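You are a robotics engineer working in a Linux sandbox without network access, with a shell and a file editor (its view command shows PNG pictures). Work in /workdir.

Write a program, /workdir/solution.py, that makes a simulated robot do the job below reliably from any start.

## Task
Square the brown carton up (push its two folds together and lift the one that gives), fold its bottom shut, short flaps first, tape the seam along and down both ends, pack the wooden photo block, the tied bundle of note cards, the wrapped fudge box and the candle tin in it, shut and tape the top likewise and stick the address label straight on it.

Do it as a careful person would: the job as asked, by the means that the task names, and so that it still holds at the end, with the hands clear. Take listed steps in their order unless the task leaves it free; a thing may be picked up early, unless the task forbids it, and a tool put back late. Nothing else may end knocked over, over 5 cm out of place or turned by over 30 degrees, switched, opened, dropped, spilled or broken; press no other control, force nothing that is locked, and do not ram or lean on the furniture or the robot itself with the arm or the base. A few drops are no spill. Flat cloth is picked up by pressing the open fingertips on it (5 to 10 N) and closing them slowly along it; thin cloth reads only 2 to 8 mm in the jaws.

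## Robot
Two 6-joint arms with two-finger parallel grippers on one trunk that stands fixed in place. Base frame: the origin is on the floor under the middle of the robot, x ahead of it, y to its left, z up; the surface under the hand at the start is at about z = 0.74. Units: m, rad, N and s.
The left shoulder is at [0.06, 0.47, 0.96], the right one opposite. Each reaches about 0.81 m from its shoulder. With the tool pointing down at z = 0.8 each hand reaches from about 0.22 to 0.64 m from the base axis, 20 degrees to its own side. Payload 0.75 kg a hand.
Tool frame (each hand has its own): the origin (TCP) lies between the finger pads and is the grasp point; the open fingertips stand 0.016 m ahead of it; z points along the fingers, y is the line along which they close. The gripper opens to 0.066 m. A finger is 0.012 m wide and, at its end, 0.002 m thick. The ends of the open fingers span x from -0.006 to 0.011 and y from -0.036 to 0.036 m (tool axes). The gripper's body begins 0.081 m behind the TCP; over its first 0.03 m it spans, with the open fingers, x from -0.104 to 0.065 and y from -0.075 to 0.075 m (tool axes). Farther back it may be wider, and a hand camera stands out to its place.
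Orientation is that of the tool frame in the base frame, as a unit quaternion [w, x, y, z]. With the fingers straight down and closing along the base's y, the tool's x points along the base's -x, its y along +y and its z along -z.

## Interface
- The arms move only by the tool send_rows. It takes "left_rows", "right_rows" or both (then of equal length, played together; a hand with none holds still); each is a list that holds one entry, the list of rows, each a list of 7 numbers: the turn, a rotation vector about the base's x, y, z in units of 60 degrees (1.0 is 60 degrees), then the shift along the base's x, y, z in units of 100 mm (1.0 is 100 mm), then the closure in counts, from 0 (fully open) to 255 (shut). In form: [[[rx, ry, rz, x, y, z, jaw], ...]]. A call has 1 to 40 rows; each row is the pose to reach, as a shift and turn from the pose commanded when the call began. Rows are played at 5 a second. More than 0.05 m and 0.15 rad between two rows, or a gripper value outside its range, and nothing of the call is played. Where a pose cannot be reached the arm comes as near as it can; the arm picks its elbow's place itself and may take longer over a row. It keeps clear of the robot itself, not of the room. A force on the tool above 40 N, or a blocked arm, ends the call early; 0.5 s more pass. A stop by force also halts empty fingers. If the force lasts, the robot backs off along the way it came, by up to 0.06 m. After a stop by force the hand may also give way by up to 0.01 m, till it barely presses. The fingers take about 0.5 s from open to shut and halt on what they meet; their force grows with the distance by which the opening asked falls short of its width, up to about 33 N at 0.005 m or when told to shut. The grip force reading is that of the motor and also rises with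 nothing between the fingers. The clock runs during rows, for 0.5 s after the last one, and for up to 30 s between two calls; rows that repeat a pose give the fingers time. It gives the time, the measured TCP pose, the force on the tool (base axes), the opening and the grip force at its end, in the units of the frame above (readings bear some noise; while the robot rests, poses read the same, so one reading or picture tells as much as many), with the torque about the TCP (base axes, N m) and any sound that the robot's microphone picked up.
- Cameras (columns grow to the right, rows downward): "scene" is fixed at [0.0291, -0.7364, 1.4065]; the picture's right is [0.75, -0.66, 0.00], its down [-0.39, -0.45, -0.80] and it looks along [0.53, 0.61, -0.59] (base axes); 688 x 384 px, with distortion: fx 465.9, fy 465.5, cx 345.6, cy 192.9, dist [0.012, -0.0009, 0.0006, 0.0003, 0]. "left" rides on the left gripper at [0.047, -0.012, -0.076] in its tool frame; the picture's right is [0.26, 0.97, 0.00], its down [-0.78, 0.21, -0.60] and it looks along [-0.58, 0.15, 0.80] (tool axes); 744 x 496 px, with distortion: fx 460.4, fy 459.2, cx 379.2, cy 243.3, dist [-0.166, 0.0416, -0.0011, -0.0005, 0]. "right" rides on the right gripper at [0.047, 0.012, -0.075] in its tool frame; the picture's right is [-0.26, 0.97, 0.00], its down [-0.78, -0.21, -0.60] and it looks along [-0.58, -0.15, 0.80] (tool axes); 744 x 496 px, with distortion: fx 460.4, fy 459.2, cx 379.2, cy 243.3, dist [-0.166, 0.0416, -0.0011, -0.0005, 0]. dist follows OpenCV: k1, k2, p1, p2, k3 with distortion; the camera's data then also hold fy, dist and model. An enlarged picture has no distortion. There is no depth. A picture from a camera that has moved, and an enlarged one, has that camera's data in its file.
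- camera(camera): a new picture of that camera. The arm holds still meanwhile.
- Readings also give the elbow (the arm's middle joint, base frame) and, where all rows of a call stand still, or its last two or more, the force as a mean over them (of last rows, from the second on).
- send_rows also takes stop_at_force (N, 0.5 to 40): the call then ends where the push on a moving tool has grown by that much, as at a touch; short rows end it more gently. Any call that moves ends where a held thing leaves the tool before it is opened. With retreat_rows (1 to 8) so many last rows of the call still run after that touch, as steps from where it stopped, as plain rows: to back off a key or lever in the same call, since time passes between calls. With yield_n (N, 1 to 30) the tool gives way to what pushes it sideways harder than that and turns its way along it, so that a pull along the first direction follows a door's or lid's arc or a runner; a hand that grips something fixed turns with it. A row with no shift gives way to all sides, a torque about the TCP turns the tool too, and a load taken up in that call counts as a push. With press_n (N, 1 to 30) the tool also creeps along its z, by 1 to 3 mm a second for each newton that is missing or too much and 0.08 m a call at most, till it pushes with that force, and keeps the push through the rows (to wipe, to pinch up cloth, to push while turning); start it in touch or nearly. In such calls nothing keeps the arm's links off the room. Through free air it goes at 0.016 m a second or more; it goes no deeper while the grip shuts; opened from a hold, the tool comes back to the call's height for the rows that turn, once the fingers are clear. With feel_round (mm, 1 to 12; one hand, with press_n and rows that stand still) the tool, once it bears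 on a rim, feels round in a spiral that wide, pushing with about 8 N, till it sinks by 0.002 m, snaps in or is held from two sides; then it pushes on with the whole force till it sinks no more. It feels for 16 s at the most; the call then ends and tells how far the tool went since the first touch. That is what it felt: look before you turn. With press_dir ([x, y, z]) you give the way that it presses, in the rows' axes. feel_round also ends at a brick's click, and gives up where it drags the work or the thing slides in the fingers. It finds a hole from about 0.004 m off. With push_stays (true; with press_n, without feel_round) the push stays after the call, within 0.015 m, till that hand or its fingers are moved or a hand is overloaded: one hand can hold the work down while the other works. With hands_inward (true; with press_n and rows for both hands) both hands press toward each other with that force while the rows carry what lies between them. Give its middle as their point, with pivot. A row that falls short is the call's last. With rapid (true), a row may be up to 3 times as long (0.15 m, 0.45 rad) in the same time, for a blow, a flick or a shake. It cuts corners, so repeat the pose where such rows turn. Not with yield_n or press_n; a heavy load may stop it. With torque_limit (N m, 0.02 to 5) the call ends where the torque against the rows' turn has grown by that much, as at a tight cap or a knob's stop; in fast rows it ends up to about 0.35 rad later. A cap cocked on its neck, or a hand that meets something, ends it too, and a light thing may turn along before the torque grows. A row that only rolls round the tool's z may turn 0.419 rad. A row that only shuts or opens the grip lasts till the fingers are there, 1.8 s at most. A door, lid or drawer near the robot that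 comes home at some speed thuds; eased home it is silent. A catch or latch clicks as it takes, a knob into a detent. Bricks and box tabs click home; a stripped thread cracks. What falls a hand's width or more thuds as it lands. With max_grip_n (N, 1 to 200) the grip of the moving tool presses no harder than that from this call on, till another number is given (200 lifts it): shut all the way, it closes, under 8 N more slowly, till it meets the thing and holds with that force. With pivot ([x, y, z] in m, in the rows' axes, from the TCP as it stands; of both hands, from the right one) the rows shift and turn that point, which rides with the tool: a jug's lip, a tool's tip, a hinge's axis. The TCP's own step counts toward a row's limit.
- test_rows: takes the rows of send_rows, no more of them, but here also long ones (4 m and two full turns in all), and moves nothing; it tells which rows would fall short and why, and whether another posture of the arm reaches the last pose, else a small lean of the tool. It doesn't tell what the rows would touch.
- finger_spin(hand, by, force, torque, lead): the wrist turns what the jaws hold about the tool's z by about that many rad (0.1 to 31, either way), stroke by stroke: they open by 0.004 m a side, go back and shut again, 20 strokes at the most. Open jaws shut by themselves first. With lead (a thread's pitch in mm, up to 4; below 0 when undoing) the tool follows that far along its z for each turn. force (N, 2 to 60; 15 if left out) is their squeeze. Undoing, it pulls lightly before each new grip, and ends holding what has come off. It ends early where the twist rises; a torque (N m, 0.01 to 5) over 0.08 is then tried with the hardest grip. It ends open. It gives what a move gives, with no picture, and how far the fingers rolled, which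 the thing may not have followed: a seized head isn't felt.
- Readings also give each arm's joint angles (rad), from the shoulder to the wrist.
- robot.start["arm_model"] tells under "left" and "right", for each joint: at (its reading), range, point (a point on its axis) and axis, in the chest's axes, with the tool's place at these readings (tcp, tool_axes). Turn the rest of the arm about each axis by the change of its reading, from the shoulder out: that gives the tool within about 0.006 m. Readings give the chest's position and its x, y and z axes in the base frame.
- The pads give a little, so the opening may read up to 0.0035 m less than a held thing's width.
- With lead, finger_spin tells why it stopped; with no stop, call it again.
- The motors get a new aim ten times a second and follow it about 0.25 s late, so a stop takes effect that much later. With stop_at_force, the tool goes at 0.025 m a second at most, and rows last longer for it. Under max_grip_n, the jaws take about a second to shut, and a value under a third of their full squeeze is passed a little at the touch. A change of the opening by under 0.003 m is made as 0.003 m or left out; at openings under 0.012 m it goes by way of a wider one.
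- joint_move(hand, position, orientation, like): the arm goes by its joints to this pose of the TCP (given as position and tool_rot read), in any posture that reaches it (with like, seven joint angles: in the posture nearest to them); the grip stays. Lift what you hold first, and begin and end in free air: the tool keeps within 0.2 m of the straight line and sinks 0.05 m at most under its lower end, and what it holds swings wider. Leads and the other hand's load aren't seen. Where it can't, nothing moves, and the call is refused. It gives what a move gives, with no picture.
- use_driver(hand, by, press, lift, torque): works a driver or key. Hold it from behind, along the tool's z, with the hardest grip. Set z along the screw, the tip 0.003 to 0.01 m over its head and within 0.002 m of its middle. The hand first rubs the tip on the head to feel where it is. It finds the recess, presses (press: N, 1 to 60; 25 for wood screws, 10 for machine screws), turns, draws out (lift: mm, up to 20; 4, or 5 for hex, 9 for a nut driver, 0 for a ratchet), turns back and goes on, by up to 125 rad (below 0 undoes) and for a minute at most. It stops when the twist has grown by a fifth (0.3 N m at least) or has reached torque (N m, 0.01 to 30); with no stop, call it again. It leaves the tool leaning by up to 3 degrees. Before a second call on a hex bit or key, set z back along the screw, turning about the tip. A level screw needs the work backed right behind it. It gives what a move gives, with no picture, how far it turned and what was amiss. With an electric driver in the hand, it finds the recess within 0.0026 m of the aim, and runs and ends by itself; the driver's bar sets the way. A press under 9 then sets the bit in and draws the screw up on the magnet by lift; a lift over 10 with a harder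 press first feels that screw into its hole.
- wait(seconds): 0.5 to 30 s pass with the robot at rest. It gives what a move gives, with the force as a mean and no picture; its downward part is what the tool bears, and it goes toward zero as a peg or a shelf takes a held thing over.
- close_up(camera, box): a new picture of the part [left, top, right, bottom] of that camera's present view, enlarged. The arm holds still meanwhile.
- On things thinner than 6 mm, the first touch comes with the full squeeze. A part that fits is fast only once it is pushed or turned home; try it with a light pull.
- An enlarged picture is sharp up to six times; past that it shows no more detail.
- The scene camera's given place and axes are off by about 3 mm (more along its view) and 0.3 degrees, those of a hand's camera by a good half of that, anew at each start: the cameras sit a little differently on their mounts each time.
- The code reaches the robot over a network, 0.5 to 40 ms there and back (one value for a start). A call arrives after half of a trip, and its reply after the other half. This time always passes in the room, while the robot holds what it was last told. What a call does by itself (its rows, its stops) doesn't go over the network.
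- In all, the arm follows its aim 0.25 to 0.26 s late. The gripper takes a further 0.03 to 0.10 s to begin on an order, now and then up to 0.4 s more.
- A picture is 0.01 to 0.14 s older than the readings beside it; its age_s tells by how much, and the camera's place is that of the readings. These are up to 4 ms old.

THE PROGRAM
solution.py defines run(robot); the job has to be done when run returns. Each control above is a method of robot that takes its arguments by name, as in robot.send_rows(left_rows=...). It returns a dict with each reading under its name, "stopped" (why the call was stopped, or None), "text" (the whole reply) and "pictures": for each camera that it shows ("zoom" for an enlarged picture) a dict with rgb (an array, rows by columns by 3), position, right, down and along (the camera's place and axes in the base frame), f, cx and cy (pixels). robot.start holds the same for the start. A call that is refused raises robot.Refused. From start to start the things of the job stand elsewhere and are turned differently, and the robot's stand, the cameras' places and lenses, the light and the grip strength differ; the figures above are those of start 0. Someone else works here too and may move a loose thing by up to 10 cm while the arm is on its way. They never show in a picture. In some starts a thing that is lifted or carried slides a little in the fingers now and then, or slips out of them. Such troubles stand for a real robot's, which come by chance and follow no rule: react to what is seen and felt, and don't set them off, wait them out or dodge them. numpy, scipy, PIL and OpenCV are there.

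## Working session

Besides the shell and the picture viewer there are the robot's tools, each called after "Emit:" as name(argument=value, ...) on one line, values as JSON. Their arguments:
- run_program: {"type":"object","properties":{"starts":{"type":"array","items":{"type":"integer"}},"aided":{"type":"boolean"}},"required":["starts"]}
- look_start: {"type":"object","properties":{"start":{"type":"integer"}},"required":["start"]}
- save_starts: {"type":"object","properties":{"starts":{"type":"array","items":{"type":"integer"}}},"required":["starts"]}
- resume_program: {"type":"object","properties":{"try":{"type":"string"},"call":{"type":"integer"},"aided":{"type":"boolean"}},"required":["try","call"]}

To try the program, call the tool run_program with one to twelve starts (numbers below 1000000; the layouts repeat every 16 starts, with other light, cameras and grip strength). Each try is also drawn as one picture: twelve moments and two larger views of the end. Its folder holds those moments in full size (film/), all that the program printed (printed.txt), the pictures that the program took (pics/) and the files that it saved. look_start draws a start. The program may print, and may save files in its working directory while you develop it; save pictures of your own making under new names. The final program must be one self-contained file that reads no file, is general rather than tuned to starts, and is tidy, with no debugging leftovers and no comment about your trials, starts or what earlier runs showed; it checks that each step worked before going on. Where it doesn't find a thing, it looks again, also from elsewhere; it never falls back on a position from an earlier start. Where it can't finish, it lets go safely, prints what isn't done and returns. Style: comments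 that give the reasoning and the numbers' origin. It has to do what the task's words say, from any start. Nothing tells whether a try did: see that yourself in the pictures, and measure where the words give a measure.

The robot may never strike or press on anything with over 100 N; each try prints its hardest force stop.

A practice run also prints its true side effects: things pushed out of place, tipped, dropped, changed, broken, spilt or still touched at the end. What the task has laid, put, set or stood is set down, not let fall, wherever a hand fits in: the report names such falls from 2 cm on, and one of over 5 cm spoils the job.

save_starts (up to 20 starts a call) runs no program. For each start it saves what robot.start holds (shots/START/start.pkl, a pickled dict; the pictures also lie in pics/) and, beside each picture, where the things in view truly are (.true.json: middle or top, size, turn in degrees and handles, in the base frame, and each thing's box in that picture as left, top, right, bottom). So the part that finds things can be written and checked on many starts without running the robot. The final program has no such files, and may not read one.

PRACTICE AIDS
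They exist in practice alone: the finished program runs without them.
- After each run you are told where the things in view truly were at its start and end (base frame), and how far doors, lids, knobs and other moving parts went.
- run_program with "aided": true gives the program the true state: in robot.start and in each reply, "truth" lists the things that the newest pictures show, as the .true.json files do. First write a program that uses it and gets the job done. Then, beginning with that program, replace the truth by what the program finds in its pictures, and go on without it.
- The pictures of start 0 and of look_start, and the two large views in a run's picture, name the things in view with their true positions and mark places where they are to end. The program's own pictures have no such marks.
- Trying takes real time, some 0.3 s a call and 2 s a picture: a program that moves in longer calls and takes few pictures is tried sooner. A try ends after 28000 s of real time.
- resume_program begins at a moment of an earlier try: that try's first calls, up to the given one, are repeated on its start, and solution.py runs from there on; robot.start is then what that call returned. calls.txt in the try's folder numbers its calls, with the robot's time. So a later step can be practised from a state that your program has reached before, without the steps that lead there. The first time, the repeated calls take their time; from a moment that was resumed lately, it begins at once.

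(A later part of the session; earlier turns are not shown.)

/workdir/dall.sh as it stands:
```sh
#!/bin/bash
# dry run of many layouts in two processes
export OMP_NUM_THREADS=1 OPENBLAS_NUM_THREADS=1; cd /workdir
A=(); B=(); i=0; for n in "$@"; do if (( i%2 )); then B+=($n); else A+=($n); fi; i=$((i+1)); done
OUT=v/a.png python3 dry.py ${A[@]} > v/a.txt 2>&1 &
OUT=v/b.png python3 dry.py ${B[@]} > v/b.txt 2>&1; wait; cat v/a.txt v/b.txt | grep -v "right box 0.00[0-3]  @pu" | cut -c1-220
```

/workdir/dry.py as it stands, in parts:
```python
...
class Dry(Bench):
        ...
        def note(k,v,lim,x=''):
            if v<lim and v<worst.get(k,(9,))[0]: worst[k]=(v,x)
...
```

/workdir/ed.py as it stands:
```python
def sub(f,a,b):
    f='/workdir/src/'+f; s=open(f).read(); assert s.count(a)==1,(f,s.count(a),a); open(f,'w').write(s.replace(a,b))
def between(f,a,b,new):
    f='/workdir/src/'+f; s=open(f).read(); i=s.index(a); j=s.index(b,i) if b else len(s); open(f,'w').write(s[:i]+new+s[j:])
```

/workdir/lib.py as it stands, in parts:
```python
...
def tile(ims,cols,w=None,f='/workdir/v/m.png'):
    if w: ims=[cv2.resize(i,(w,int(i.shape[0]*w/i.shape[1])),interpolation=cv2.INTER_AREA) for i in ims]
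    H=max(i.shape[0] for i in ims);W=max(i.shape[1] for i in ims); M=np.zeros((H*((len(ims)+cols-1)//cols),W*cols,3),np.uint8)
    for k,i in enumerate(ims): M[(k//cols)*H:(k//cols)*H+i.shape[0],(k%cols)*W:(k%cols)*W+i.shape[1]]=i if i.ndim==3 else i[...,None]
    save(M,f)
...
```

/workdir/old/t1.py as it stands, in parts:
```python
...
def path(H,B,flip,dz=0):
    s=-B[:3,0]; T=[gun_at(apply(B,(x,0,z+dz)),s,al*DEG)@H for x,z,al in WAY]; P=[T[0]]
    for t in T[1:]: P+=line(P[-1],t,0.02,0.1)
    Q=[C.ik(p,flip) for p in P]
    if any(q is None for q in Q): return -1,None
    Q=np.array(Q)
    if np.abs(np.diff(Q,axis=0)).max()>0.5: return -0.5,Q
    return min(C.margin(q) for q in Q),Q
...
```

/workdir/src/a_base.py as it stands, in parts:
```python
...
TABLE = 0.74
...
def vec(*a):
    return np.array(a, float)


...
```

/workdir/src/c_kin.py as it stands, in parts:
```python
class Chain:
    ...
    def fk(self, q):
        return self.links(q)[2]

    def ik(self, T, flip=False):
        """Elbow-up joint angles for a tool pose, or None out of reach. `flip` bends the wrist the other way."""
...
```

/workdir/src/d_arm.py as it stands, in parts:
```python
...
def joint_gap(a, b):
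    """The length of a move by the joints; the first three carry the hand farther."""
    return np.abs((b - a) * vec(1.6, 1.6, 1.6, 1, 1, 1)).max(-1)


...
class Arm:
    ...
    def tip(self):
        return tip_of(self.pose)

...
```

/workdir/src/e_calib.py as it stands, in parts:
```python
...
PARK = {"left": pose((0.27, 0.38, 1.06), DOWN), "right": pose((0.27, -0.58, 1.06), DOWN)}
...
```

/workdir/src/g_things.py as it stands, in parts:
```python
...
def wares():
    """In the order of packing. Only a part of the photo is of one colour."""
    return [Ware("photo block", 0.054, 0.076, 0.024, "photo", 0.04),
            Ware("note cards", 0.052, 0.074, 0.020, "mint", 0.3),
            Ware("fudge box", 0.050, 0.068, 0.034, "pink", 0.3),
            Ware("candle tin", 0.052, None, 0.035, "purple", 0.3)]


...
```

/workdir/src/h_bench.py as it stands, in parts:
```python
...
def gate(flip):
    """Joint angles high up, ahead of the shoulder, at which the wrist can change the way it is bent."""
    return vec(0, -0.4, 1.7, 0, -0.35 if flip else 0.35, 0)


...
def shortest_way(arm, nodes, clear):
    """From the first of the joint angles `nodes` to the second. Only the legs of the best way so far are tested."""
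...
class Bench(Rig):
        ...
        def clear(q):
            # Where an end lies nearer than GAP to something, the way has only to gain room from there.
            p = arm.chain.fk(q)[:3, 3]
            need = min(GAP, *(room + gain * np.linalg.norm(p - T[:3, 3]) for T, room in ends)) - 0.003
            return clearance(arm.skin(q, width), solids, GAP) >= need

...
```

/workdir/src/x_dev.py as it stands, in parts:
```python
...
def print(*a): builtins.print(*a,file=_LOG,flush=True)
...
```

```bash
cd /workdir && export OMP_NUM_THREADS=1 && sed -n '/^class Thing/,/^def wares/p' src/g_things.py | grep -n "def find" -A26; cat src/l_pack.py | sed -n '/^def pack_sweep\|^def packing_sweep/,$p'; sed -n '/^def pick/,/^def clear_table/p' src/i_carry.py; python3 - <<'EOF'
from lib import *
fs=sorted(glob.glob('runs/106_start116/pics/*.png'),key=lambda f:int(os.path.basename(f).split('_')[0]))
print(len(fs),[os.path.basename(f) for f in fs[-34:]])
tile([cv2.putText(np.array(Image.open(f).convert('RGB')),os.path.basename(f),(5,30),0,1.0,(255,0,0),2) for f in fs[-34:-14]],5,320)
EOF
```

```text
48:    def find(self, pictures, low, high):
49-        """The same for anywhere between two corners. The three places with the likeliest colours are tried."""
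50-        step, turn = self.grid
51-        self.tried = []
52-        for _ in range(3):
53-            place = search(pictures, self.spots, (*low, self.yaws[0]), (*high, self.yaws[1]), (step, step, turn),
54-                           self.tried)
55-            self.tried.append(place)
56-            if self.details:
57-                place = search(pictures, self.spots + self.details, (*place[:2] - 0.02, self.yaws[0]),
58-                               (*place[:2] + 0.02, self.yaws[1]), (0.004, 0.004, 9 * DEG))
59-            if self.check(pictures, place, step / 4):
60-                return True
61-        return False
62-
63-
64-class Ware(Thing):
65-    """A thing to pack; its x runs across its narrow side. Without a length it is round."""
66-
67-    def __init__(self, name, width, length, height, paint, least):
68-        self.width, self.height, self.round = width, height, length is None
69-        self.grip_level = height - (0.012 if height < 0.03 else 0.014)
70-        a, b = width / 2, (length or width) / 2
71-        self.bay = block(-a - 0.018, a + 0.018, -0.015, 0.015, 0, height)  # with the room that the fingers need
72-        if self.round:
73-            part, yaws, details = drum(0, 0, a, 0, height), (0, 0), [("edge", 1, ring(0, 0, a, height))]
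74-            spots = [(paint, 1, ring(0, 0, 0.65 * a, height, 10)), (paint, -0.5, ring(0, 0, a + 0.012, height, 10))]
def packing_sweep(bench, box):
    hands = [Hand(bench.right, T, OPEN)
             for ware, (slot, _) in zip(bench.wares, SLOTS) for T in way_in(box, ware, slot, 0)]
    return Sweep(hands, box.solids + [FOOT.moved(box.T)])


def push_to_end(bench, ware, x, end):
    """The shut fingers go down behind the ware and open, which pushes it on beyond where the hand could go."""
    arm, B = bench.right, bench.box.T
    behind = x - end * (ware.width / 2 + 0.008)
    bench.go(arm, B @ in_box(behind, 0, 0.042), jaw=SHUT)
    bench.settle(arm)
    bench.go(arm, B @ in_box(behind, 0, 0.0095), step=0.01)
    bench.go(arm, B @ in_box(end * 0.008, 0, 0.0095), step=0.005)
    for jaw in (0.022, 0.044, OPEN, 0.055):
        bench.grip(arm, jaw)
    bench.go(arm, B @ in_box(0, 0, 0.045))


def plan_packing(bench, ware, slot):
    """The hand's lean in the box, and a function that rates a place of the ware and gives the best grasp there."""
    arm, box = bench.right, bench.box
    solids = [solid.grown(-0.003) for solid in box.solids]
    lean = choose([(abs(lean) / 100, lean) for lean in (0, -5, 5, -10, 10)],
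                  lambda lean: Sweep(Hand(arm, T, OPEN) for T in way_in(box, ware, slot, lean)).merit(solids, 0.012),
                  f"packing the {ware.name}")
    holds = [pose(-FLOOR * Z, rot_z(turn * DEG)) @ in_box(0, 0, ware.grip_level, lean)
             for turn in range(0, 360, 30 if ware.round else 180)]

    def best_hold(place):
        return max(((grasp_merit(bench, arm, ware, on_table(*place) @ G), G) for G in holds), key=lambda pair: pair[0])

    return lean, best_hold


def pack(bench, ware, slot, end):
    arm, box = bench.right, bench.box
    if ware.place is None:  # it has slipped out over the box and lies in it
        return
    best_hold = plan_packing(bench, ware, slot)[1]
    if best_hold(ware.place)[0] < 0.6:  # then it is first brought within the right hand's reach
        near = vec(bench.front + 0.07, box.place[1] + 0.22)
        places = free_places(bench, ware, np.zeros((0, 3)), lambda p: 2 * np.linalg.norm(p[:, :2] - near, axis=1))
        move_ware(bench, ware, places, lambda place: best_hold(place)[0])
    bench.see_box(loose=(0, 1))
    lean, best_hold = plan_packing(bench, ware, slot)
    merit, G = best_hold(ware.place)
    if merit <= 0:
        raise Moved(f"the {ware.name} lies awkwardly")
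    pick_up(bench, arm, ware, G)
    way = way_in(box, ware, slot, lean)
    bench.travel(arm, way[0])
    bench.settle(arm)
    for T in way[1:-1]:
        bench.go(arm, T, step=0.015)
        if arm.lag[2] > 0.006 and T is not way[-2]:  # in the last step it may already stand on another ware
            bench.go(arm, way[0])
            raise Failed("the hand catches on the box")
    on_floor = put_down(bench, arm, way[-1], on_top=True)
    ware.place = None
    if end and on_floor:
        push_to_end(bench, ware, slot[0], end)
    bench.go(arm, way[2], way[0])


def find_fallen(bench, ware):
    """A ware that slipped out over the open box is looked for in there first."""
    box = bench.box
    if box and box.rim == RIM_UPRIGHT and clearance(ware.T[None, :3, 3], [FOOT.moved(box.T)]) < 0.03:
        picture = bench.view([bench.right], ware, apply(box.T, FLOOR * Z), Z, 0.34)
        inside = ware.moved(pose(FLOOR * Z))
        if inside.find([picture], box.place[:2] - 0.08, box.place[:2] + 0.08):
            if clearance(inside.T[None, :3, 3], [FOOT.moved(box.T)]) <= 0:
                ware.place = None
    if ware.place is not None:
        bench.seek(ware)
    ware.guessed = False


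def open_up(bench):
    bench.see_wares()
    bench.attempt(spread_long_flaps)
    bench.attempt(pull_box, bench.spots["pack"])
    bench.wanted = np.zeros((0, 3))


def pack_all(bench):
    for ware, slot in zip(bench.wares, SLOTS):
        bench.attempt(pack, ware, *slot)
def pick_up(bench, arm, ware, G):
    bench.park(bench.other(arm))
    bench.travel(arm, ware.T @ G @ PEEK, jaw=OPEN)
    bench.confirm(ware, bench.picture(arm, ware))
    T = ware.T @ G
    bench.go(arm, shifted(T, 0.03 * Z), jaw=ware.width + 0.012)
    bench.settle(arm)
    bench.go(arm, T, step=0.01)
    if arm.lag[2] < 0.005:
        bench.grip(arm, SHUT, max_grip_n=12)  # 5 times the heaviest ware's need, and too little to dent a box
    if not -0.006 < arm.width - ware.width < 0.004:
        bench.grip(arm, ware.width + 0.012)
        bench.shift(arm, 0.05 * Z)
        raise Failed(f"the fingers miss the {ware.name}")
    bench.hold(arm, ware, G, 0.08)
    bench.shift(arm, 0.03 * Z, step=0.015)


def put_down(bench, arm, T, on_top=False):
    """Lower the held ware to the tool pose T, let go and rise. Tells whether it got down, not onto another thing.

    It may have slid in the fingers by as much as they reach down its sides, and then lands that much earlier.
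    """
    ware = arm.thing
    # Stretched out, the arm is softer by the square of its reach, and trails by as much more in free air.
    softer = max(1, np.linalg.norm((T[:3, 3] - arm.chain.shoulder)[:2]) / 0.5) ** 2
    for height in (0.022, 0.011, 0):
        bench.go(arm, shifted(T, height * Z), step=0.012 if height else 0.005)
        if arm.lag[2] > 0.007 * softer:
            break
        if height:
            bench.settle(arm, tries=1)
    down = arm.pose[2, 3] - T[2, 3] < 0.016
    if not (down or on_top):
        bench.shift(arm, 0.03 * Z)
        raise Failed(f"the {ware.name} comes down on something")
    bench.release(arm, ware.width + 0.008)
    bench.shift(arm, 0.035 * Z, step=0.012)
    return down


def move_ware(bench, ware, places, use=lambda place: 1):
    """Take a ware to the best of the pairs (cost, place); use(place) tells how well a place serves."""
    options = [(a + b, (*hold, place)) for a, hold in holds_on(bench, ware) for b, place in places]

    def merit(option):
        arm, G, place = option
        value = 1.4 * grasp_merit(bench, arm, ware, on_table(*place) @ G) - 0.4  # given the choice, no tight fit
        return value if value <= 0 else min(value, use(place))

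    arm, G, place = choose(options, merit, f"moving the {ware.name}")
    pick_up(bench, arm, ware, G)
    T = on_table(*place) @ G
    bench.travel(arm, shifted(T, 0.03 * Z))
    put_down(bench, arm, T)


def free_places(bench, ware, busy, cost):
    """The best places, by cost(places), for a ware: on the table, off the points `busy` and with room for fingers."""
    places = np.stack(np.meshgrid(np.arange(bench.front + 0.03, 0.62, 0.012), np.arange(-0.3, bench.edge - 0.03, 0.012),
                                  np.arange(0, 180, 45) * DEG), -1).reshape(-1, 3)
    body, bays = (spread_out(part.skin(0.02), places) for part in (ware.parts[0], ware.bay))

    def room(points, solids):
        flat = points.reshape(-1, 3)
        return np.min([solid.distance(flat) for solid in solids], axis=0).reshape(len(places), -1).min(1)

    def off(points):
        return cKDTree(np.r_[points[:, :2], [[9, 9]]]).query(body[..., :2])[0].min(1)

    others = [other for other in bench.wares if other is not ware and other.place is not None]
    loose = bench.solids(others + [bench.flat, bench.box])
    inside = np.minimum(body[..., 0].min(1) - bench.front, bench.edge - body[..., 1].max(1))
    free = (inside > 0.008) & (off(busy) > 0.016) & (room(body, loose) > 0.008) & (room(body, bench.fixtures()) > 0.02)
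    hemmed = room(body, [other.bay.moved(other.T) for other in others] + TRUNK) < 0
    costs = cost(places) + 0.3 * (off(bench.wanted) < 0.02) + 0.3 * (room(bays, loose) < 0) + 0.3 * hemmed
    best = np.flatnonzero(free)[np.argsort(costs[free])]
    # Neighbouring places are alike, so beyond the first few only some are kept. The poorer ones are for a hand that
    # doesn't reach the best.
    return [(costs[i], places[i]) for i in np.r_[best[:20], best[20:300:5], best[300::len(best) // 100 + 1]]]


def move_aside(bench, ware, busy):
    """Off the points `busy`, and to the left where there is room."""
    if clearance(busy, ware.solids) < 0.01:
        move_ware(bench, ware, free_places(bench, ware, busy, lambda p: 0.5 * (bench.edge - p[:, 1])))


def clear_table(bench):
115 ['598_left.png', '600_left.png', '602_left.png', '608_right.png', '611_left.png', '627_right.png', '631_left.png', '635_right.png', '671_left.png', '683_left.png', '685_left.png', '689_left.png', '705_right.png', '708_left.png', '713_right.png', '739_left.png', '753_right.png', '756_left.png', '761_right.png', '771_right.png', '773_left.png', '775_right.png', '777_right.png', '779_right.png', '781_right.png', '783_left.png', '785_right.png', '787_right.png', '790_right.png', '792_right.png', '794_left.png', '796_right.png', '798_right.png', '800_right.png']
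```

View /workdir/v/m.png

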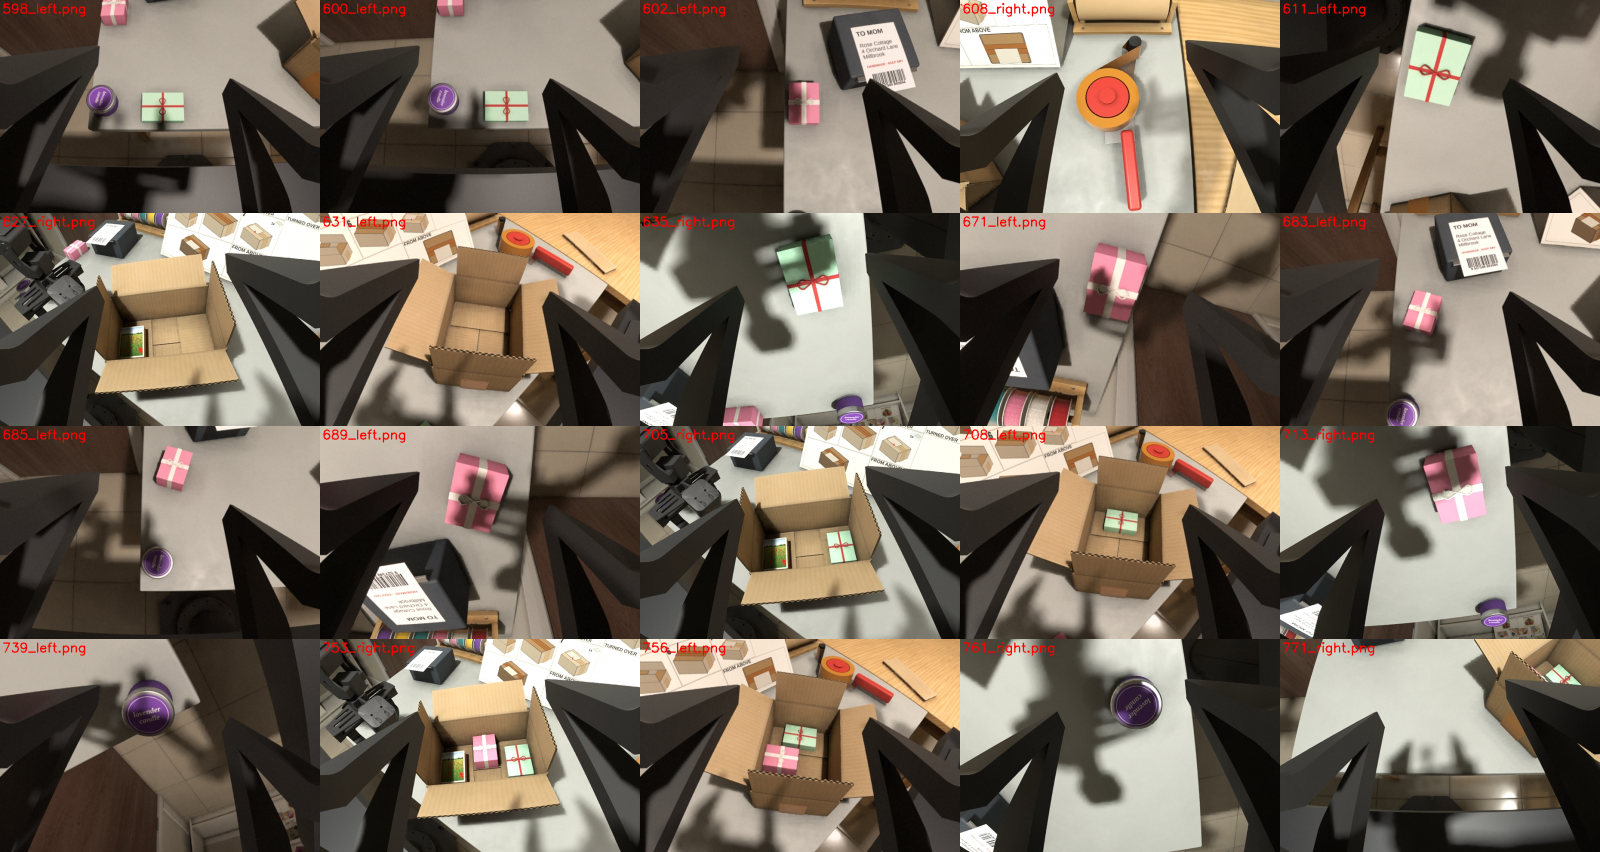

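```bash
cd /workdir; sed -n 1,175p src/h_bench.py; grep -n -B1 -A8 "^def way_in" src/l_pack.py; grep -n "SLOTS =" -A3 src/l_pack.py; sed -n '/^def clear_table/,/^def /p' src/i_carry.py; sed -n '/^70[0-9] \|^71[0-9] \|^69[0-9] /p' runs/106_start116/calls.txt | tr '\n' ';'
```

```text
GAP = 0.025  # what a travelling arm keeps clear: for the tracking error, cut corners and the models' roughness
EASE = 0.15  # rad from the joint limits; the command lies up to 0.1 rad beyond the pose under a push
TRUNK = [block(-0.23, 0.18, -0.62, 0.62, 0.6, 0.82), block(-0.25, -0.12, -0.06, 0.06, 0, 1.6)]  # the deck, the mast

Hand = collections.namedtuple("Hand", "arm T width flip", defaults=(SHUT, False))


def gate(flip):
    """Joint angles high up, ahead of the shoulder, at which the wrist can change the way it is bent."""
    return vec(0, -0.4, 1.7, 0, -0.35 if flip else 0.35, 0)


class Sweep:
    """The room that a step takes with these hands and solids, and how well the arms reach their poses."""

    def __init__(self, hands, solids=()):
        self.hands, self.solids = list(hands), list(solids)

    def __add__(self, other):
        return Sweep(self.hands + other.hands, self.solids + other.solids)

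    def points(self):
        return np.concatenate([h.arm.skin(h.arm.chain.ik(h.T, h.flip), h.width) for h in self.hands] +
                              [solid.skin(0.025) for solid in self.solids])

    @property
    def low(self):
        """The points at which a ware would be in the way; the tallest is 0.035 m high."""
        return self.points[self.points[:, 2] < TABLE + 0.047]

    def merit(self, solids, gap=GAP, ease=EASE):
        """1 with reach and room to spare, below 0 without."""
        merit = 1.0
        for h in self.hands:
            merit = min(merit, h.arm.ease(h.T, h.flip) / ease)
            if merit < 0:
                return merit
        return min(merit, clearance(self.points, solids, gap) / gap)


def choose(options, merit, what):
    """Of the pairs (cost, option), the option whose merit exceeds its cost by most."""
    best, top = None, -math.inf
    for cost, option in sorted(options, key=lambda pair: pair[0]):
        if 1 - cost <= top:
            break
        value = merit(option)
        if value > 0 and value - cost > top:
            best, top = option, value - cost
    if best is None:
        raise NoRoom(f"there is no room or reach for {what}")
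    return best


def shortest_way(arm, nodes, clear):
    """From the first of the joint angles `nodes` to the second. Only the legs of the best way so far are tested."""
    places = np.array([arm.chain.fk(q)[:3, 3] for q in nodes])
    cost = 0.1 + joint_gap(nodes[:, None], nodes) + 3 * np.linalg.norm(places[:, None] - places, axis=2)
    passed = set()
    for _ in range(600):
        toward = shortest_path(cost, indices=1, return_predecessors=True)[1]
        if toward[0] < 0:
            break
        way = [0]
        while way[-1] != 1:
            way.append(toward[way[-1]])
        for leg in zip(way, way[1:]):
            if leg not in passed and not all(map(clear, joint_line(*nodes[list(leg)], 0.06))):
                cost[leg] = cost[leg[::-1]] = math.inf
                break
            passed.add(leg)
        else:
            return nodes[way[1:]]


class Bench(Rig):
    """The robot with what it knows of the table."""

    def __init__(self, robot):
        super().__init__(robot)
        self.wares, self.flat, self.gun, self.label = wares(), flat_carton(), tape_gun(), address_label()
        self.box = None
        self.front = self.edge = None  # x of the table's front edge, y of its left one
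        self.table, self.backdrop = block(0.2, 1.2, -1.3, 0.5, 0.5, TABLE), []
        self.grey = {}  # the table's colour in each hand's camera
        self.spots = {}  # where the carton is to be for each step
        self.wanted = np.zeros((0, 3))  # low points that later steps will sweep
        self.rocked = 0  # degrees by which the tape gun has been felt to rock in the grip

    def other(self, arm):
        return self.right if arm is self.left else self.left

    def solids(self, things):
        return [solid for thing in things if thing and thing.place is not None for solid in thing.solids]

    def fixtures(self, *but):
        """What has to stay where it is."""
        return TRUNK + self.backdrop + self.solids(t for t in (self.gun, self.label) if t not in but)

    def things(self, *but):
        """All that stands on the table."""
        return self.fixtures(*but) + self.solids(t for t in self.wares + [self.flat, self.box] if t not in but)

    def room(self, arm):
        return self.things() + [self.table] + self.other(arm).solids + self.other(arm).cargo

    def route(self, arm, start, end):
        """Joint angles, from start (left out) to end, between which straight joint moves keep clear of the room."""
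        solids, width = self.room(arm), max(arm.jaw, round(arm.width, 3))
        ends = [(arm.chain.fk(q), clearance(arm.skin(q, width), solids, GAP)) for q in (start, end)]

        def clear(q):
            # Where an end lies nearer than GAP to something, the way has only to gain room from there.
            p = arm.chain.fk(q)[:3, 3]
            need = min(GAP, *(room + gain * np.linalg.norm(p - T[:3, 3]) for T, room in ends)) - 0.003
            return clearance(arm.skin(q, width), solids, GAP) >= need

        vias = [arm.chain.ik(PARK[arm.side]), gate(start[4] < 0)]
        for gain, turns in ((0.15, [0]), (0.08, [90, 180, 270]), (0.03, [45, 135, 225, 315])):
            for q, (T, _) in zip((start, end), ends):
                back = unit((arm.chain.shoulder - T[:3, 3]) * vec(1, 1, 0))
                ways = [far * rot_z(turn * DEG) @ back for turn in turns for far in (0.025, 0.08)]
                if turns == [0]:
                    ways += [0 * Z, -0.06 * T[:3, 2]]
                    vias += [q - vec(0, lift, 0, 0, 0, 0) for lift in (0.2, 0.5)]
                vias += [arm.chain.ik(shifted(T, Z * up + way), q[4] < 0)
                         for up in (0.01, 0.04, 0.1, 0.2) for way in ways]
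            nodes = [start, end] + [q for q in vias if arm.chain.margin(q) > 0.05 and q[4] * start[4] > 0 and clear(q)]
            way = shortest_way(arm, np.array(nodes), clear)
            if way is not None:
                return way
        raise NoRoom(f"the {arm.side} arm finds no free way")

    def travel(self, arm, T, flip=False, jaw=None):
        """Through free air to the pose T."""
        end = arm.chain.ik(T, flip)
        if end is None:
            raise Failed(f"the {arm.side} arm can't reach {np.round(T[:3, 3], 3)}")
        if flip != arm.flip:
            self.travel(arm, arm.chain.fk(gate(arm.flip)), arm.flip)
            self.jump(arm, gate(flip))
        for q in self.route(arm, arm.q_goal, end):
            self.swing(arm, arm.chain.fk(q))
        if jaw is not None and jaw != arm.jaw:
            self.grip(arm, jaw)

    def park(self, *arms):
        for arm in arms or self.arms:
            if gap(arm.goal, PARK[arm.side])[0] > 0.01:
                self.travel(arm, PARK[arm.side], jaw=None if arm.thing else OPEN)

    def picture(self, arm, subject):
        """A picture from where the hand is."""
        return Picture(self.look(arm), self.grey[arm.side], self.screens(arm, subject))

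    def screens(self, arm, subject):
        """What may hide the subject from this hand's camera. The wares are too low for that."""
        return self.other(arm).solids + self.things(subject, *self.wares)[len(TRUNK):]

    def view(self, arms, subject, target, way, distance):
        """A picture of the target from about this direction and distance, by the arm that does it best."""
        spokes = aim(way, X + Y)
        options = [(off / 90 + abs(far - 1) + abs(roll) / 900 + 0.2 * k, (arm, eye, roll * DEG))
                   for k, arm in enumerate(arms) for far in (1, 0.85, 1.2) for roll in range(-120, 121, 40)
                   for off in (0, 12, 25, 40) for turn in range(0, 360 if off else 1, 45)
                   for eye in [target + far * distance * spokes @ rot_z(turn * DEG) @ rot_y(off * DEG) @ Z]]
        rooms, screens = ({arm: self.room(arm) for arm in arms}, {arm: self.screens(arm, subject) for arm in arms})
        near = target + ring(0, 0, (0.1 if subject in self.wares else 0.2) * distance, 0, 8)

        def merit(option):
            arm, eye, roll = option
            hidden = np.any([solid.hides(eye, near) for solid in screens[arm]], axis=0).mean()
13-
14:def way_in(box, ware, slot, lean):
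15-    """Down into the box nearer its middle, so that the ware can't catch on the rim, then over to the slot."""
16-    x, y = slot
17-    return [box.T @ in_box(x, y * share, ware.grip_level + z, lean)
18-            for share, z in ((0.6, 0.13), (0.6, 0.066), (0.6, 0.055), (1, 0.043), (1, 0.033), (1, 0))]
19-
20-
21-def packing_sweep(bench, box):
22-    hands = [Hand(bench.right, T, OPEN)
6:SLOTS = [((-0.018, 0), -1), ((0.012, 0), 1), ((0, 0.032), 0), ((0, -0.036), 0)]
7-
8-
9-def in_box(x, y, z, lean=0):
def clear_table(bench):
    """The wares are easiest to get at while the carton lies flat, so they go now where no step will meet them."""
    for ware in sorted(bench.wares, key=lambda ware: -ware.place[1]):
        with contextlib.suppress(NoRoom):
            bench.attempt(move_aside, ware, bench.wanted)
    bench.see_wares()


def make_room(bench, sweep):
690 1832.3 s send_rows;691 1833.7 s send_rows;692 1835.2 s send_rows;693 1836.5 s send_rows;694 1843.3 s send_rows;695 1843.5 s camera;696 1849.4 s send_rows;697 1850.3 s send_rows;698 1850.5 s camera;699 1862.6 s send_rows;700 1871.4 s send_rows;701 1872.7 s send_rows;702 1872.9 s camera;703 1874.6 s send_rows;704 1876.1 s send_rows;705 1878.0 s send_rows;706 1879.3 s send_rows;707 1882.6 s send_rows;708 1883.6 s joint_move;709 1884.5 s joint_move;710 1889.1 s send_rows;711 1890.4 s send_rows;712 1890.6 s camera;713 1899.4 s send_rows;714 1899.6 s camera;715 1912.2 s send_rows;716 1912.4 s camera;717 1920.5 s send_rows;718 1920.7 s camera;719 1928.6 s send_rows;
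```

```bash
cd /workdir && export OMP_NUM_THREADS=1 && python3 - <<'EOF'
from ed import *
sub('g_things.py','''        self.tried = []
        for _ in range(3):
''','''        self.tried = []
        for picture in pictures:  # the colour maps of other things would only fill the memory
            picture.paints.clear()
        for _ in range(3):
''')
sub('h_bench.py','''def shortest_way(arm, nodes, clear):
    """From the first of the joint angles `nodes` to the second. Only the legs of the best way so far are tested."""
    places = np.array([arm.chain.fk(q)[:3, 3] for q in nodes])
    cost = 0.1 + joint_gap(nodes[:, None], nodes) + 3 * np.linalg.norm(places[:, None] - places, axis=2)
''','''def shortest_way(arm, nodes, clear, toll):
    """From the first of the joint angles `nodes` to the second. Only the legs of the best way so far are tested."""
    places = np.array([arm.chain.fk(q)[:3, 3] for q in nodes])
    cost = 0.1 + joint_gap(nodes[:, None], nodes) + 3 * np.linalg.norm(places[:, None] - places, axis=2)
    cost += toll(places)[:, None] + toll(places)
''')
sub('h_bench.py','''        vias = [arm.chain.ik(PARK[arm.side]), gate(start[4] < 0)]
''','''        def toll(places):
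            # A ware that slips out has to land on the table, so it is carried well inside the edges where it can be.
            if arm.thing not in self.wares:
                return np.zeros(len(places))
            return 8 * np.maximum(0, 0.1 - np.minimum(places[:, 0] - self.front, self.edge - places[:, 1]))

        vias = [arm.chain.ik(PARK[arm.side]), gate(start[4] < 0)]
''')
sub('h_bench.py','shortest_way(arm, np.array(nodes), clear)','shortest_way(arm, np.array(nodes), clear, toll)')
sub('l_pack.py','near = vec(bench.front + 0.07,','near = vec(bench.front + 0.11,')
EOF
cat dry.py | head -70; grep -n "shortest_way" src/*.py *.py | grep -v solution
```

```text
# kinematic dry run over the stored layouts
from lib import *
import traceback,builtins
db=pickle.load(open('/workdir/db.pkl','rb'))
def where():
    f=sys._getframe(); names=[]
    while f:
        if '/src/' in f.f_code.co_filename and f.f_code.co_filename[-11:] not in('rc/d_arm.py',): names.append(f'{f.f_code.co_name}:{f.f_lineno}')
        f=f.f_back
    return '<'.join([n for n in names if not n.startswith(('attempt','<'))][:3])
class Dry(Bench):
    verbose=False; calls=0; rows=0; pics=0; moves=0
    def call(s,name,**kw): s.calls+=1; s.heard='snap rip'; return {}
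    def picture(s,arm,subject): s.pics+=1; return None
    def settle(s,*a,**k): pass
    def feel(s,arm,way,most=0): s.shift(arm,Z*(TABLE-min(apply(arm.goal,finger_skin(arm.jaw))[:,2])))
    def jump(s,arm,q): arm.flip=q[4]<0; arm.command(arm.chain.fk(q)); arm.q_read=arm.q_goal-arm.offset
    def hold(s,*a): s.moves+=1; Bench.hold(s,*a)
    def recover(s,why): print('   RETRY',why); Bench.recover(s,why)
    def play(s,paths,jaws=None,pushes=None,**kw):
        n=max(len(p) for p in paths.values()); s.calls+=1; s.rows+=n; worst={}; s.heard='snap rip'
        def note(k,v,lim,x=''):
            if v<lim and v<worst.get(k,(9,))[0]: worst[k]=(v,x)
        for a,j in (jaws or {}).items():
            if a.thing is None:
                a.width=j
                if j==SHUT and 'max_grip_n' in kw:
                    ys=np.arange(-a.jaw/2,a.jaw/2,0.0005); P=apply(a.goal,np.c_[0*ys,ys,0*ys+0.008]); inside=np.min([q.distance(P) for q in s.solids(s.wares+[s.box])+(put(s.gun.parts,s.gun.T) if s.gun.place is not None else [])],axis=0)<0
                    a.width=inside.sum()*0.0005
            a.jaw=j
        for i in range(n):
            for a,p in paths.items():
                q0=a.q_goal; a.command(p[min(i,len(p)-1)]); q=a.q_goal; a.q_read=q-a.offset
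                note(a.side+' jump',-np.abs(q-q0).max(),-0.4,np.round(q,2)); note(a.side+' ease',a.ease(a.goal,a.flip),0.04,np.round(q,2))
            for a in paths:
                P=a.skin(a.q,round(a.width,3)); w=where()
                note(a.side+' other arm',clearance(P,s.other(a).solids),0.008); note(a.side+' trunk',clearance(P,TRUNK),0.02); note(a.side+' backdrop',clearance(P,s.backdrop),0.008)
                if a.thing is not s.gun: note(a.side+' table',P[:,2].min()-TABLE,-0.004)
                if 'take_gun' not in w and 'return_gun' not in w: note(a.side+' gun',clearance(P,s.solids([s.gun])),0.008)
                if 'take_label' not in w: note(a.side+' feeder',clearance(P,s.solids([s.label])),0.006)
                for t in s.wares:
                    if t.place is not None and np.linalg.norm(t.place[:2]-a.tip[:2])>0.02: note(a.side+' '+t.name,clearance(P,t.solids),0.003)
                if s.box and 'shove' not in w and 'turn_over' not in w:
                    Q=apply(a.goal,np.r_[HAND_SKIN,finger_skin(round(a.width,3),0.03)]); note(a.side+' box',clearance(Q,s.box.solids[:4] if 'flaps' in w or 'tape_seam' in w else s.box.solids),0.003)
        for k,(v,x) in worst.items():
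            if (k,where()) not in s.said: s.said.add((k,where())); print(f'   {k} {v:.3f} {x} @{where()}')
import lib; lib.check_tape=lambda b:None
class _Fit:
    def __init__(s,pics,model,guess,*a): s.p=np.zeros(len(guess)); s.support=1
lib.Fit=_Fit
_pr=lib.plan_raising
def _pr2(b,box):
    r=_pr(b,box)
    if box is b.box: print('   raising',r)
    return r
lib.plan_raising=_pr2
Thing.find=lambda s,*a:(setattr(s,'place',vec(*a[1]+0.05,s.yaws[0]+0.6)) if s.name=='stuck label' else 0) or True; Thing.check=lambda s,*a,**k:True; Box.find=lambda s,*a,**k:True
_sl=lib.see_label
def _sl2(b):
    r=_sl(b); b.nl=getattr(b,'nl',0)+1; return r if b.nl>1 else None
lib.see_label=_sl2
def make(n,seed=None):
    b=Dry(FakeRobot(pickle.load(open(f'/workdir/shots/{n}/start.pkl','rb')))); L=db[n]; b.said=set(); rng=np.random.default_rng(n if seed is None else seed)
    for a in b.arms:
        a.offset=rng.normal(0,1,6)*ARM_SPREAD[:6]; a.rest(); a.command(PARK[a.side]); a.q_read=a.q_goal-a.offset
    for t in b.wares+[b.flat,b.gun,b.label]:
        t.place=L[t.name].copy()
        if seed is not None: t.place+=rng.normal(0,1,3)*(0.003,0.003,0.02)
    b.wares[3].place[2]=0
    import lib
src/h_bench.py:58:def shortest_way(arm, nodes, clear, toll):
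src/h_bench.py:139:            way = shortest_way(arm, np.array(nodes), clear, toll)
```

```bash
cd /workdir && export OMP_NUM_THREADS=1 && python3 - <<'EOF'
s=open('dry.py').read()
if 'tin edge' not in s:
    s=s.replace("""                if a.thing is not s.gun: note""","""                if a.thing is s.wares[3] and a.tip[2]>TABLE+0.06: note(a.side+' tin edge',min(a.tip[0]-s.front,s.edge-a.tip[1]),0.2,np.round(a.tip,3))
                if a.thing is not s.gun: note""",1)
    open('dry.py','w').write(s)
EOF
(time ./dall.sh 4 3 6 13 0 9) 2>&1 | grep -E "layout|tin edge|RETRY|Error|Failed|NoRoom|calls|real|pack" | cut -c1-190
```

```text
layout 4
    {'gun': [0.653, -0.628, 6.0], 'flat': [0.374, -0.26, -90.0, -85.0], 'work': [0.36, -0.1, -50.0], 'turn': [0.42, -0.2, -90.0], 'pack': [0.39, -0.27, -50.0]}
   right tin edge 0.107 [ 0.351 -0.027  0.826] @travel:153<pack:72<pack_all:109
   right tin edge 0.129 [ 0.373 -0.284  0.886] @pack:75<pack_all:109
    calls 581 rows 4537 pics 71 picks 12 cpu 54
layout 6
    {'gun': [0.668, -0.656, 0.0], 'flat': [0.416, -0.24, -90.0, -75.0], 'work': [0.39, -0.06, -50.0], 'turn': [0.405, -0.1, -90.0], 'pack': [0.405, -0.27, -50.0]}
   right tin edge 0.087 [ 0.373 -0.068  0.991] @travel:153<pack:72<pack_all:109
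   right tin edge 0.102 [ 0.388 -0.284  0.886] @pack:75<pack_all:109
    calls 610 rows 4693 pics 75 picks 14 cpu 36
layout 0
    {'gun': [0.632, -0.65, -4.0], 'flat': [0.372, -0.26, -90.0, -85.0], 'work': [0.36, -0.1, -50.0], 'turn': [0.375, -0.2, -90.0], 'pack': [0.39, -0.27, -50.0]}
   left tin edge 0.025 [0.55  0.227 0.991] @travel:153<move_ware:84<move_aside:116
   left tin edge 0.040 [0.581 0.212 0.829] @travel:153<move_ware:84<pack:64
   right tin edge 0.099 [ 0.341 -0.046  0.95 ] @travel:153<pack:72<pack_all:109
   right tin edge 0.131 [ 0.373 -0.284  0.886] @pack:75<pack_all:109
    calls 572 rows 4426 pics 69 picks 12 cpu 53
layout 3
    {'gun': [0.656, -0.746, 0.0], 'flat': [0.372, -0.28, -90.0, -75.0], 'work': [0.36, -0.1, -50.0], 'turn': [0.375, -0.2, -90.0], 'pack': [0.39, -0.27, -50.0]}
   right box 0.002  @pick_up:36<move_ware:82<pack:64
   right feeder 0.003  @pick_up:36<move_ware:82<pack:64
   right box 0.002  @pick_up:38<move_ware:82<pack:64
   right feeder 0.001  @pick_up:38<move_ware:82<pack:64
   right feeder 0.004  @pick_up:40<move_ware:82<pack:64
   right feeder 0.004  @pick_up:46<move_ware:82<pack:64
   right box 0.001  @pick_up:46<move_ware:82<pack:64
   right tin edge 0.083 [ 0.325 -0.029  0.95 ] @travel:153<pack:72<pack_all:109
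   right tin edge 0.131 [ 0.373 -0.284  0.886] @pack:75<pack_all:109
    calls 586 rows 4402 pics 70 picks 13 cpu 52
layout 13
    {'gun': [0.609, -0.514, 10.0], 'flat': [0.366, -0.1, -90.0, -75.0], 'work': [0.375, -0.06, -50.0], 'turn': [0.39, -0.1, -90.0], 'pack': [0.39, -0.27, -50.0]}
   right tin edge 0.107 [ 0.343 -0.027  0.828] @travel:153<pack:72<pack_all:109
   right tin edge 0.137 [ 0.373 -0.284  0.886] @pack:75<pack_all:109
    calls 586 rows 4480 pics 70 picks 13 cpu 52
layout 9
    {'gun': [0.592, -0.439, 17.0], 'flat': [0.378, -0.06, -90.0, -65.0], 'work': [0.36, 0.0, -50.0], 'turn': [0.39, -0.0, -90.0], 'pack': [0.36, -0.27, -50.0]}
   right tin edge 0.095 [ 0.343 -0.027  0.826] @travel:153<pack:72<pack_all:109
   right tin edge 0.095 [ 0.343 -0.284  0.886] @pack:75<pack_all:109
    calls 598 rows 4519 pics 72 picks 13 cpu 35
real	2m22.752s
```

```bash
cd /workdir && export OMP_NUM_THREADS=1 OPENBLAS_NUM_THREADS=1; (OUT=v/b.png python3 dry.py 12 2 > v/b.txt 2>&1 &) ; sleep 5; sed -i 's/bench.front + 0.11,/bench.front + 0.07,/' src/l_pack.py; (sleep 5; sed -i 's/bench.front + 0.07,/bench.front + 0.11,/' src/l_pack.py) & OUT=v/a.png python3 dry.py 3 12 > v/a.txt 2>&1; sleep 3; for f in a b; do echo == $f; grep -E "layout|tin edge|RETRY|Error|Failed|NoRoom|calls|<pack:" v/$f.txt | cut -c1-150; done; grep -n "near = vec" src/l_pack.py
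```

```text
== a
layout 3
   right box 0.002  @pick_up:36<move_ware:82<pack:64
   right feeder 0.003  @pick_up:36<move_ware:82<pack:64
   right box 0.002  @pick_up:38<move_ware:82<pack:64
   right feeder 0.001  @pick_up:38<move_ware:82<pack:64
   right feeder 0.004  @pick_up:40<move_ware:82<pack:64
   right feeder 0.004  @pick_up:46<move_ware:82<pack:64
   right box 0.001  @pick_up:46<move_ware:82<pack:64
   right tin edge 0.066 [ 0.308 -0.048  0.991] @travel:153<pack:72<pack_all:109
   right tin edge 0.131 [ 0.373 -0.284  0.886] @pack:75<pack_all:109
    calls 584 rows 4437 pics 70 picks 13 cpu 59
layout 12
   right tin edge 0.059 [ 0.303 -0.041  0.95 ] @travel:153<pack:72<pack_all:109
   right tin edge 0.129 [ 0.373 -0.284  0.886] @pack:75<pack_all:109
    calls 595 rows 4415 pics 71 picks 14 cpu 49
== b
layout 12
   right tin edge 0.107 [ 0.351 -0.027  0.826] @travel:153<pack:72<pack_all:109
   right tin edge 0.129 [ 0.373 -0.284  0.886] @pack:75<pack_all:109
    calls 594 rows 4499 pics 71 picks 14 cpu 51
layout 2
   right tin edge 0.064 [ 0.35  -0.045  0.991] @travel:153<pack:72<pack_all:109
   right tin edge 0.102 [ 0.388 -0.284  0.886] @pack:75<pack_all:109
    calls 592 rows 4538 pics 72 picks 13 cpu 41
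62:        near = vec(bench.front + 0.11, box.place[1] + 0.22)
```

```bash
cd /workdir && export OMP_NUM_THREADS=1 && awk 'length>120' src/[a-w]_*.py; cat src/[a-w]_*.py > solution.py && python3 -c "compile(open('solution.py').read(),'s','exec')" && mkdir -p old/src_107 && cp src/*.py old/src_107/ && diff solution.py runs/106_start110/solution.py | head -40; python3 - <<'EOF'
from lib import *
ims=[]
for n in (110,111,112,113,114,115,117,118,119,120):
    fs=sorted(glob.glob(f'runs/106_start{n}/pics/*.png'),key=lambda f:int(os.path.basename(f).split('_')[0]))
    ims.append(cv2.putText(np.array(Image.open(fs[-1]).convert('RGB')),f'{n} {os.path.basename(fs[-1])}',(5,30),0,1.0,(255,0,0),2))
tile(ims,4,400)
EOF
```

```text
1034,1035d1033
<         for picture in pictures:  # the colour maps of other things would only fill the memory
<             picture.paints.clear()
1302c1300
< def shortest_way(arm, nodes, clear, toll):
---
> def shortest_way(arm, nodes, clear):
1306d1303
<     cost += toll(places)[:, None] + toll(places)
1366,1371d1362
<         def toll(places):
<             # A ware that slips out has to land on the table, so it is carried well inside the edges where it can be.
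<             if arm.thing not in self.wares:
<                 return np.zeros(len(places))
<             return 8 * np.maximum(0, 0.1 - np.minimum(places[:, 0] - self.front, self.edge - places[:, 1]))
< 
1383c1374
<             way = shortest_way(arm, np.array(nodes), clear, toll)
---
>             way = shortest_way(arm, np.array(nodes), clear)
2615c2606
<         near = vec(bench.front + 0.11, box.place[1] + 0.22)
---
>         near = vec(bench.front + 0.07, box.place[1] + 0.22)
```

View /workdir/v/m.png

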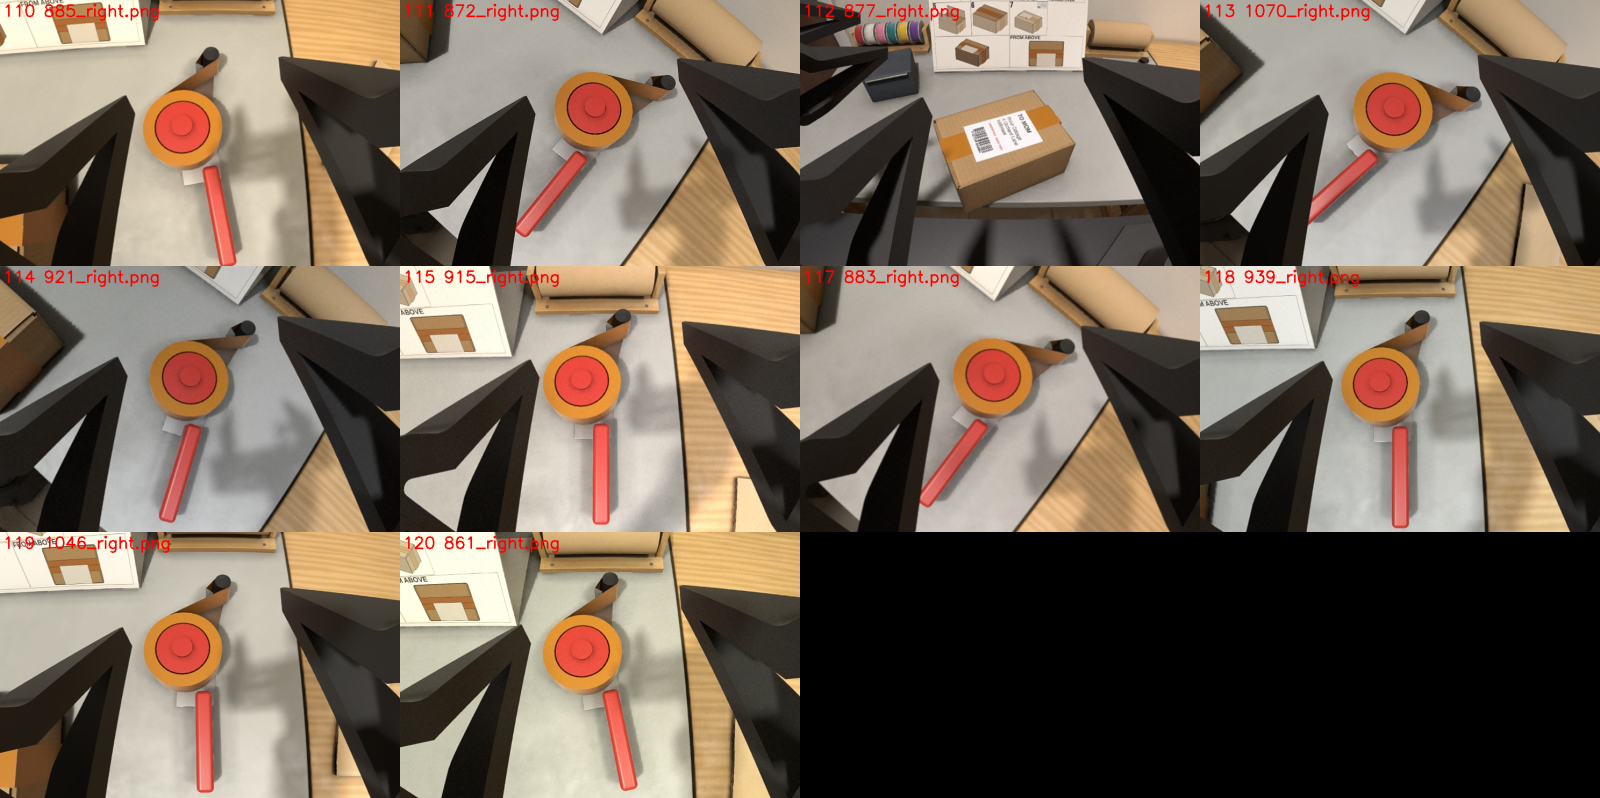

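```bash
cd /workdir && export OMP_NUM_THREADS=1 && cat > ends.py <<'EOF'
from lib import *
ims=[]
for r in sys.argv[1:]:
    fs=sorted(glob.glob(f'runs/{r}/pics/*.png'),key=lambda f:int(os.path.basename(f).split('_')[0]))
    def score(f):
        a=np.array(Image.open(f).convert('RGB')).astype(float)[100:400,200:550]
        return ((a[...,0]>1.15*a[...,1])&(a[...,1]>1.2*a[...,2])).mean()
    f=next((f for f in fs[::-1][:6] if score(f)>0.25),fs[-2])
    ims.append(cv2.putText(np.array(Image.open(f).convert('RGB'))[30:470,100:650].copy(),f'{r[-3:]} {os.path.basename(f)}',(5,30),0,1.0,(255,0,0),2))
tile(ims,4,400)
EOF
python3 ends.py 106_start{110,111,112,113,114,115,117,118,119,120}
```

```text
(no output)
```

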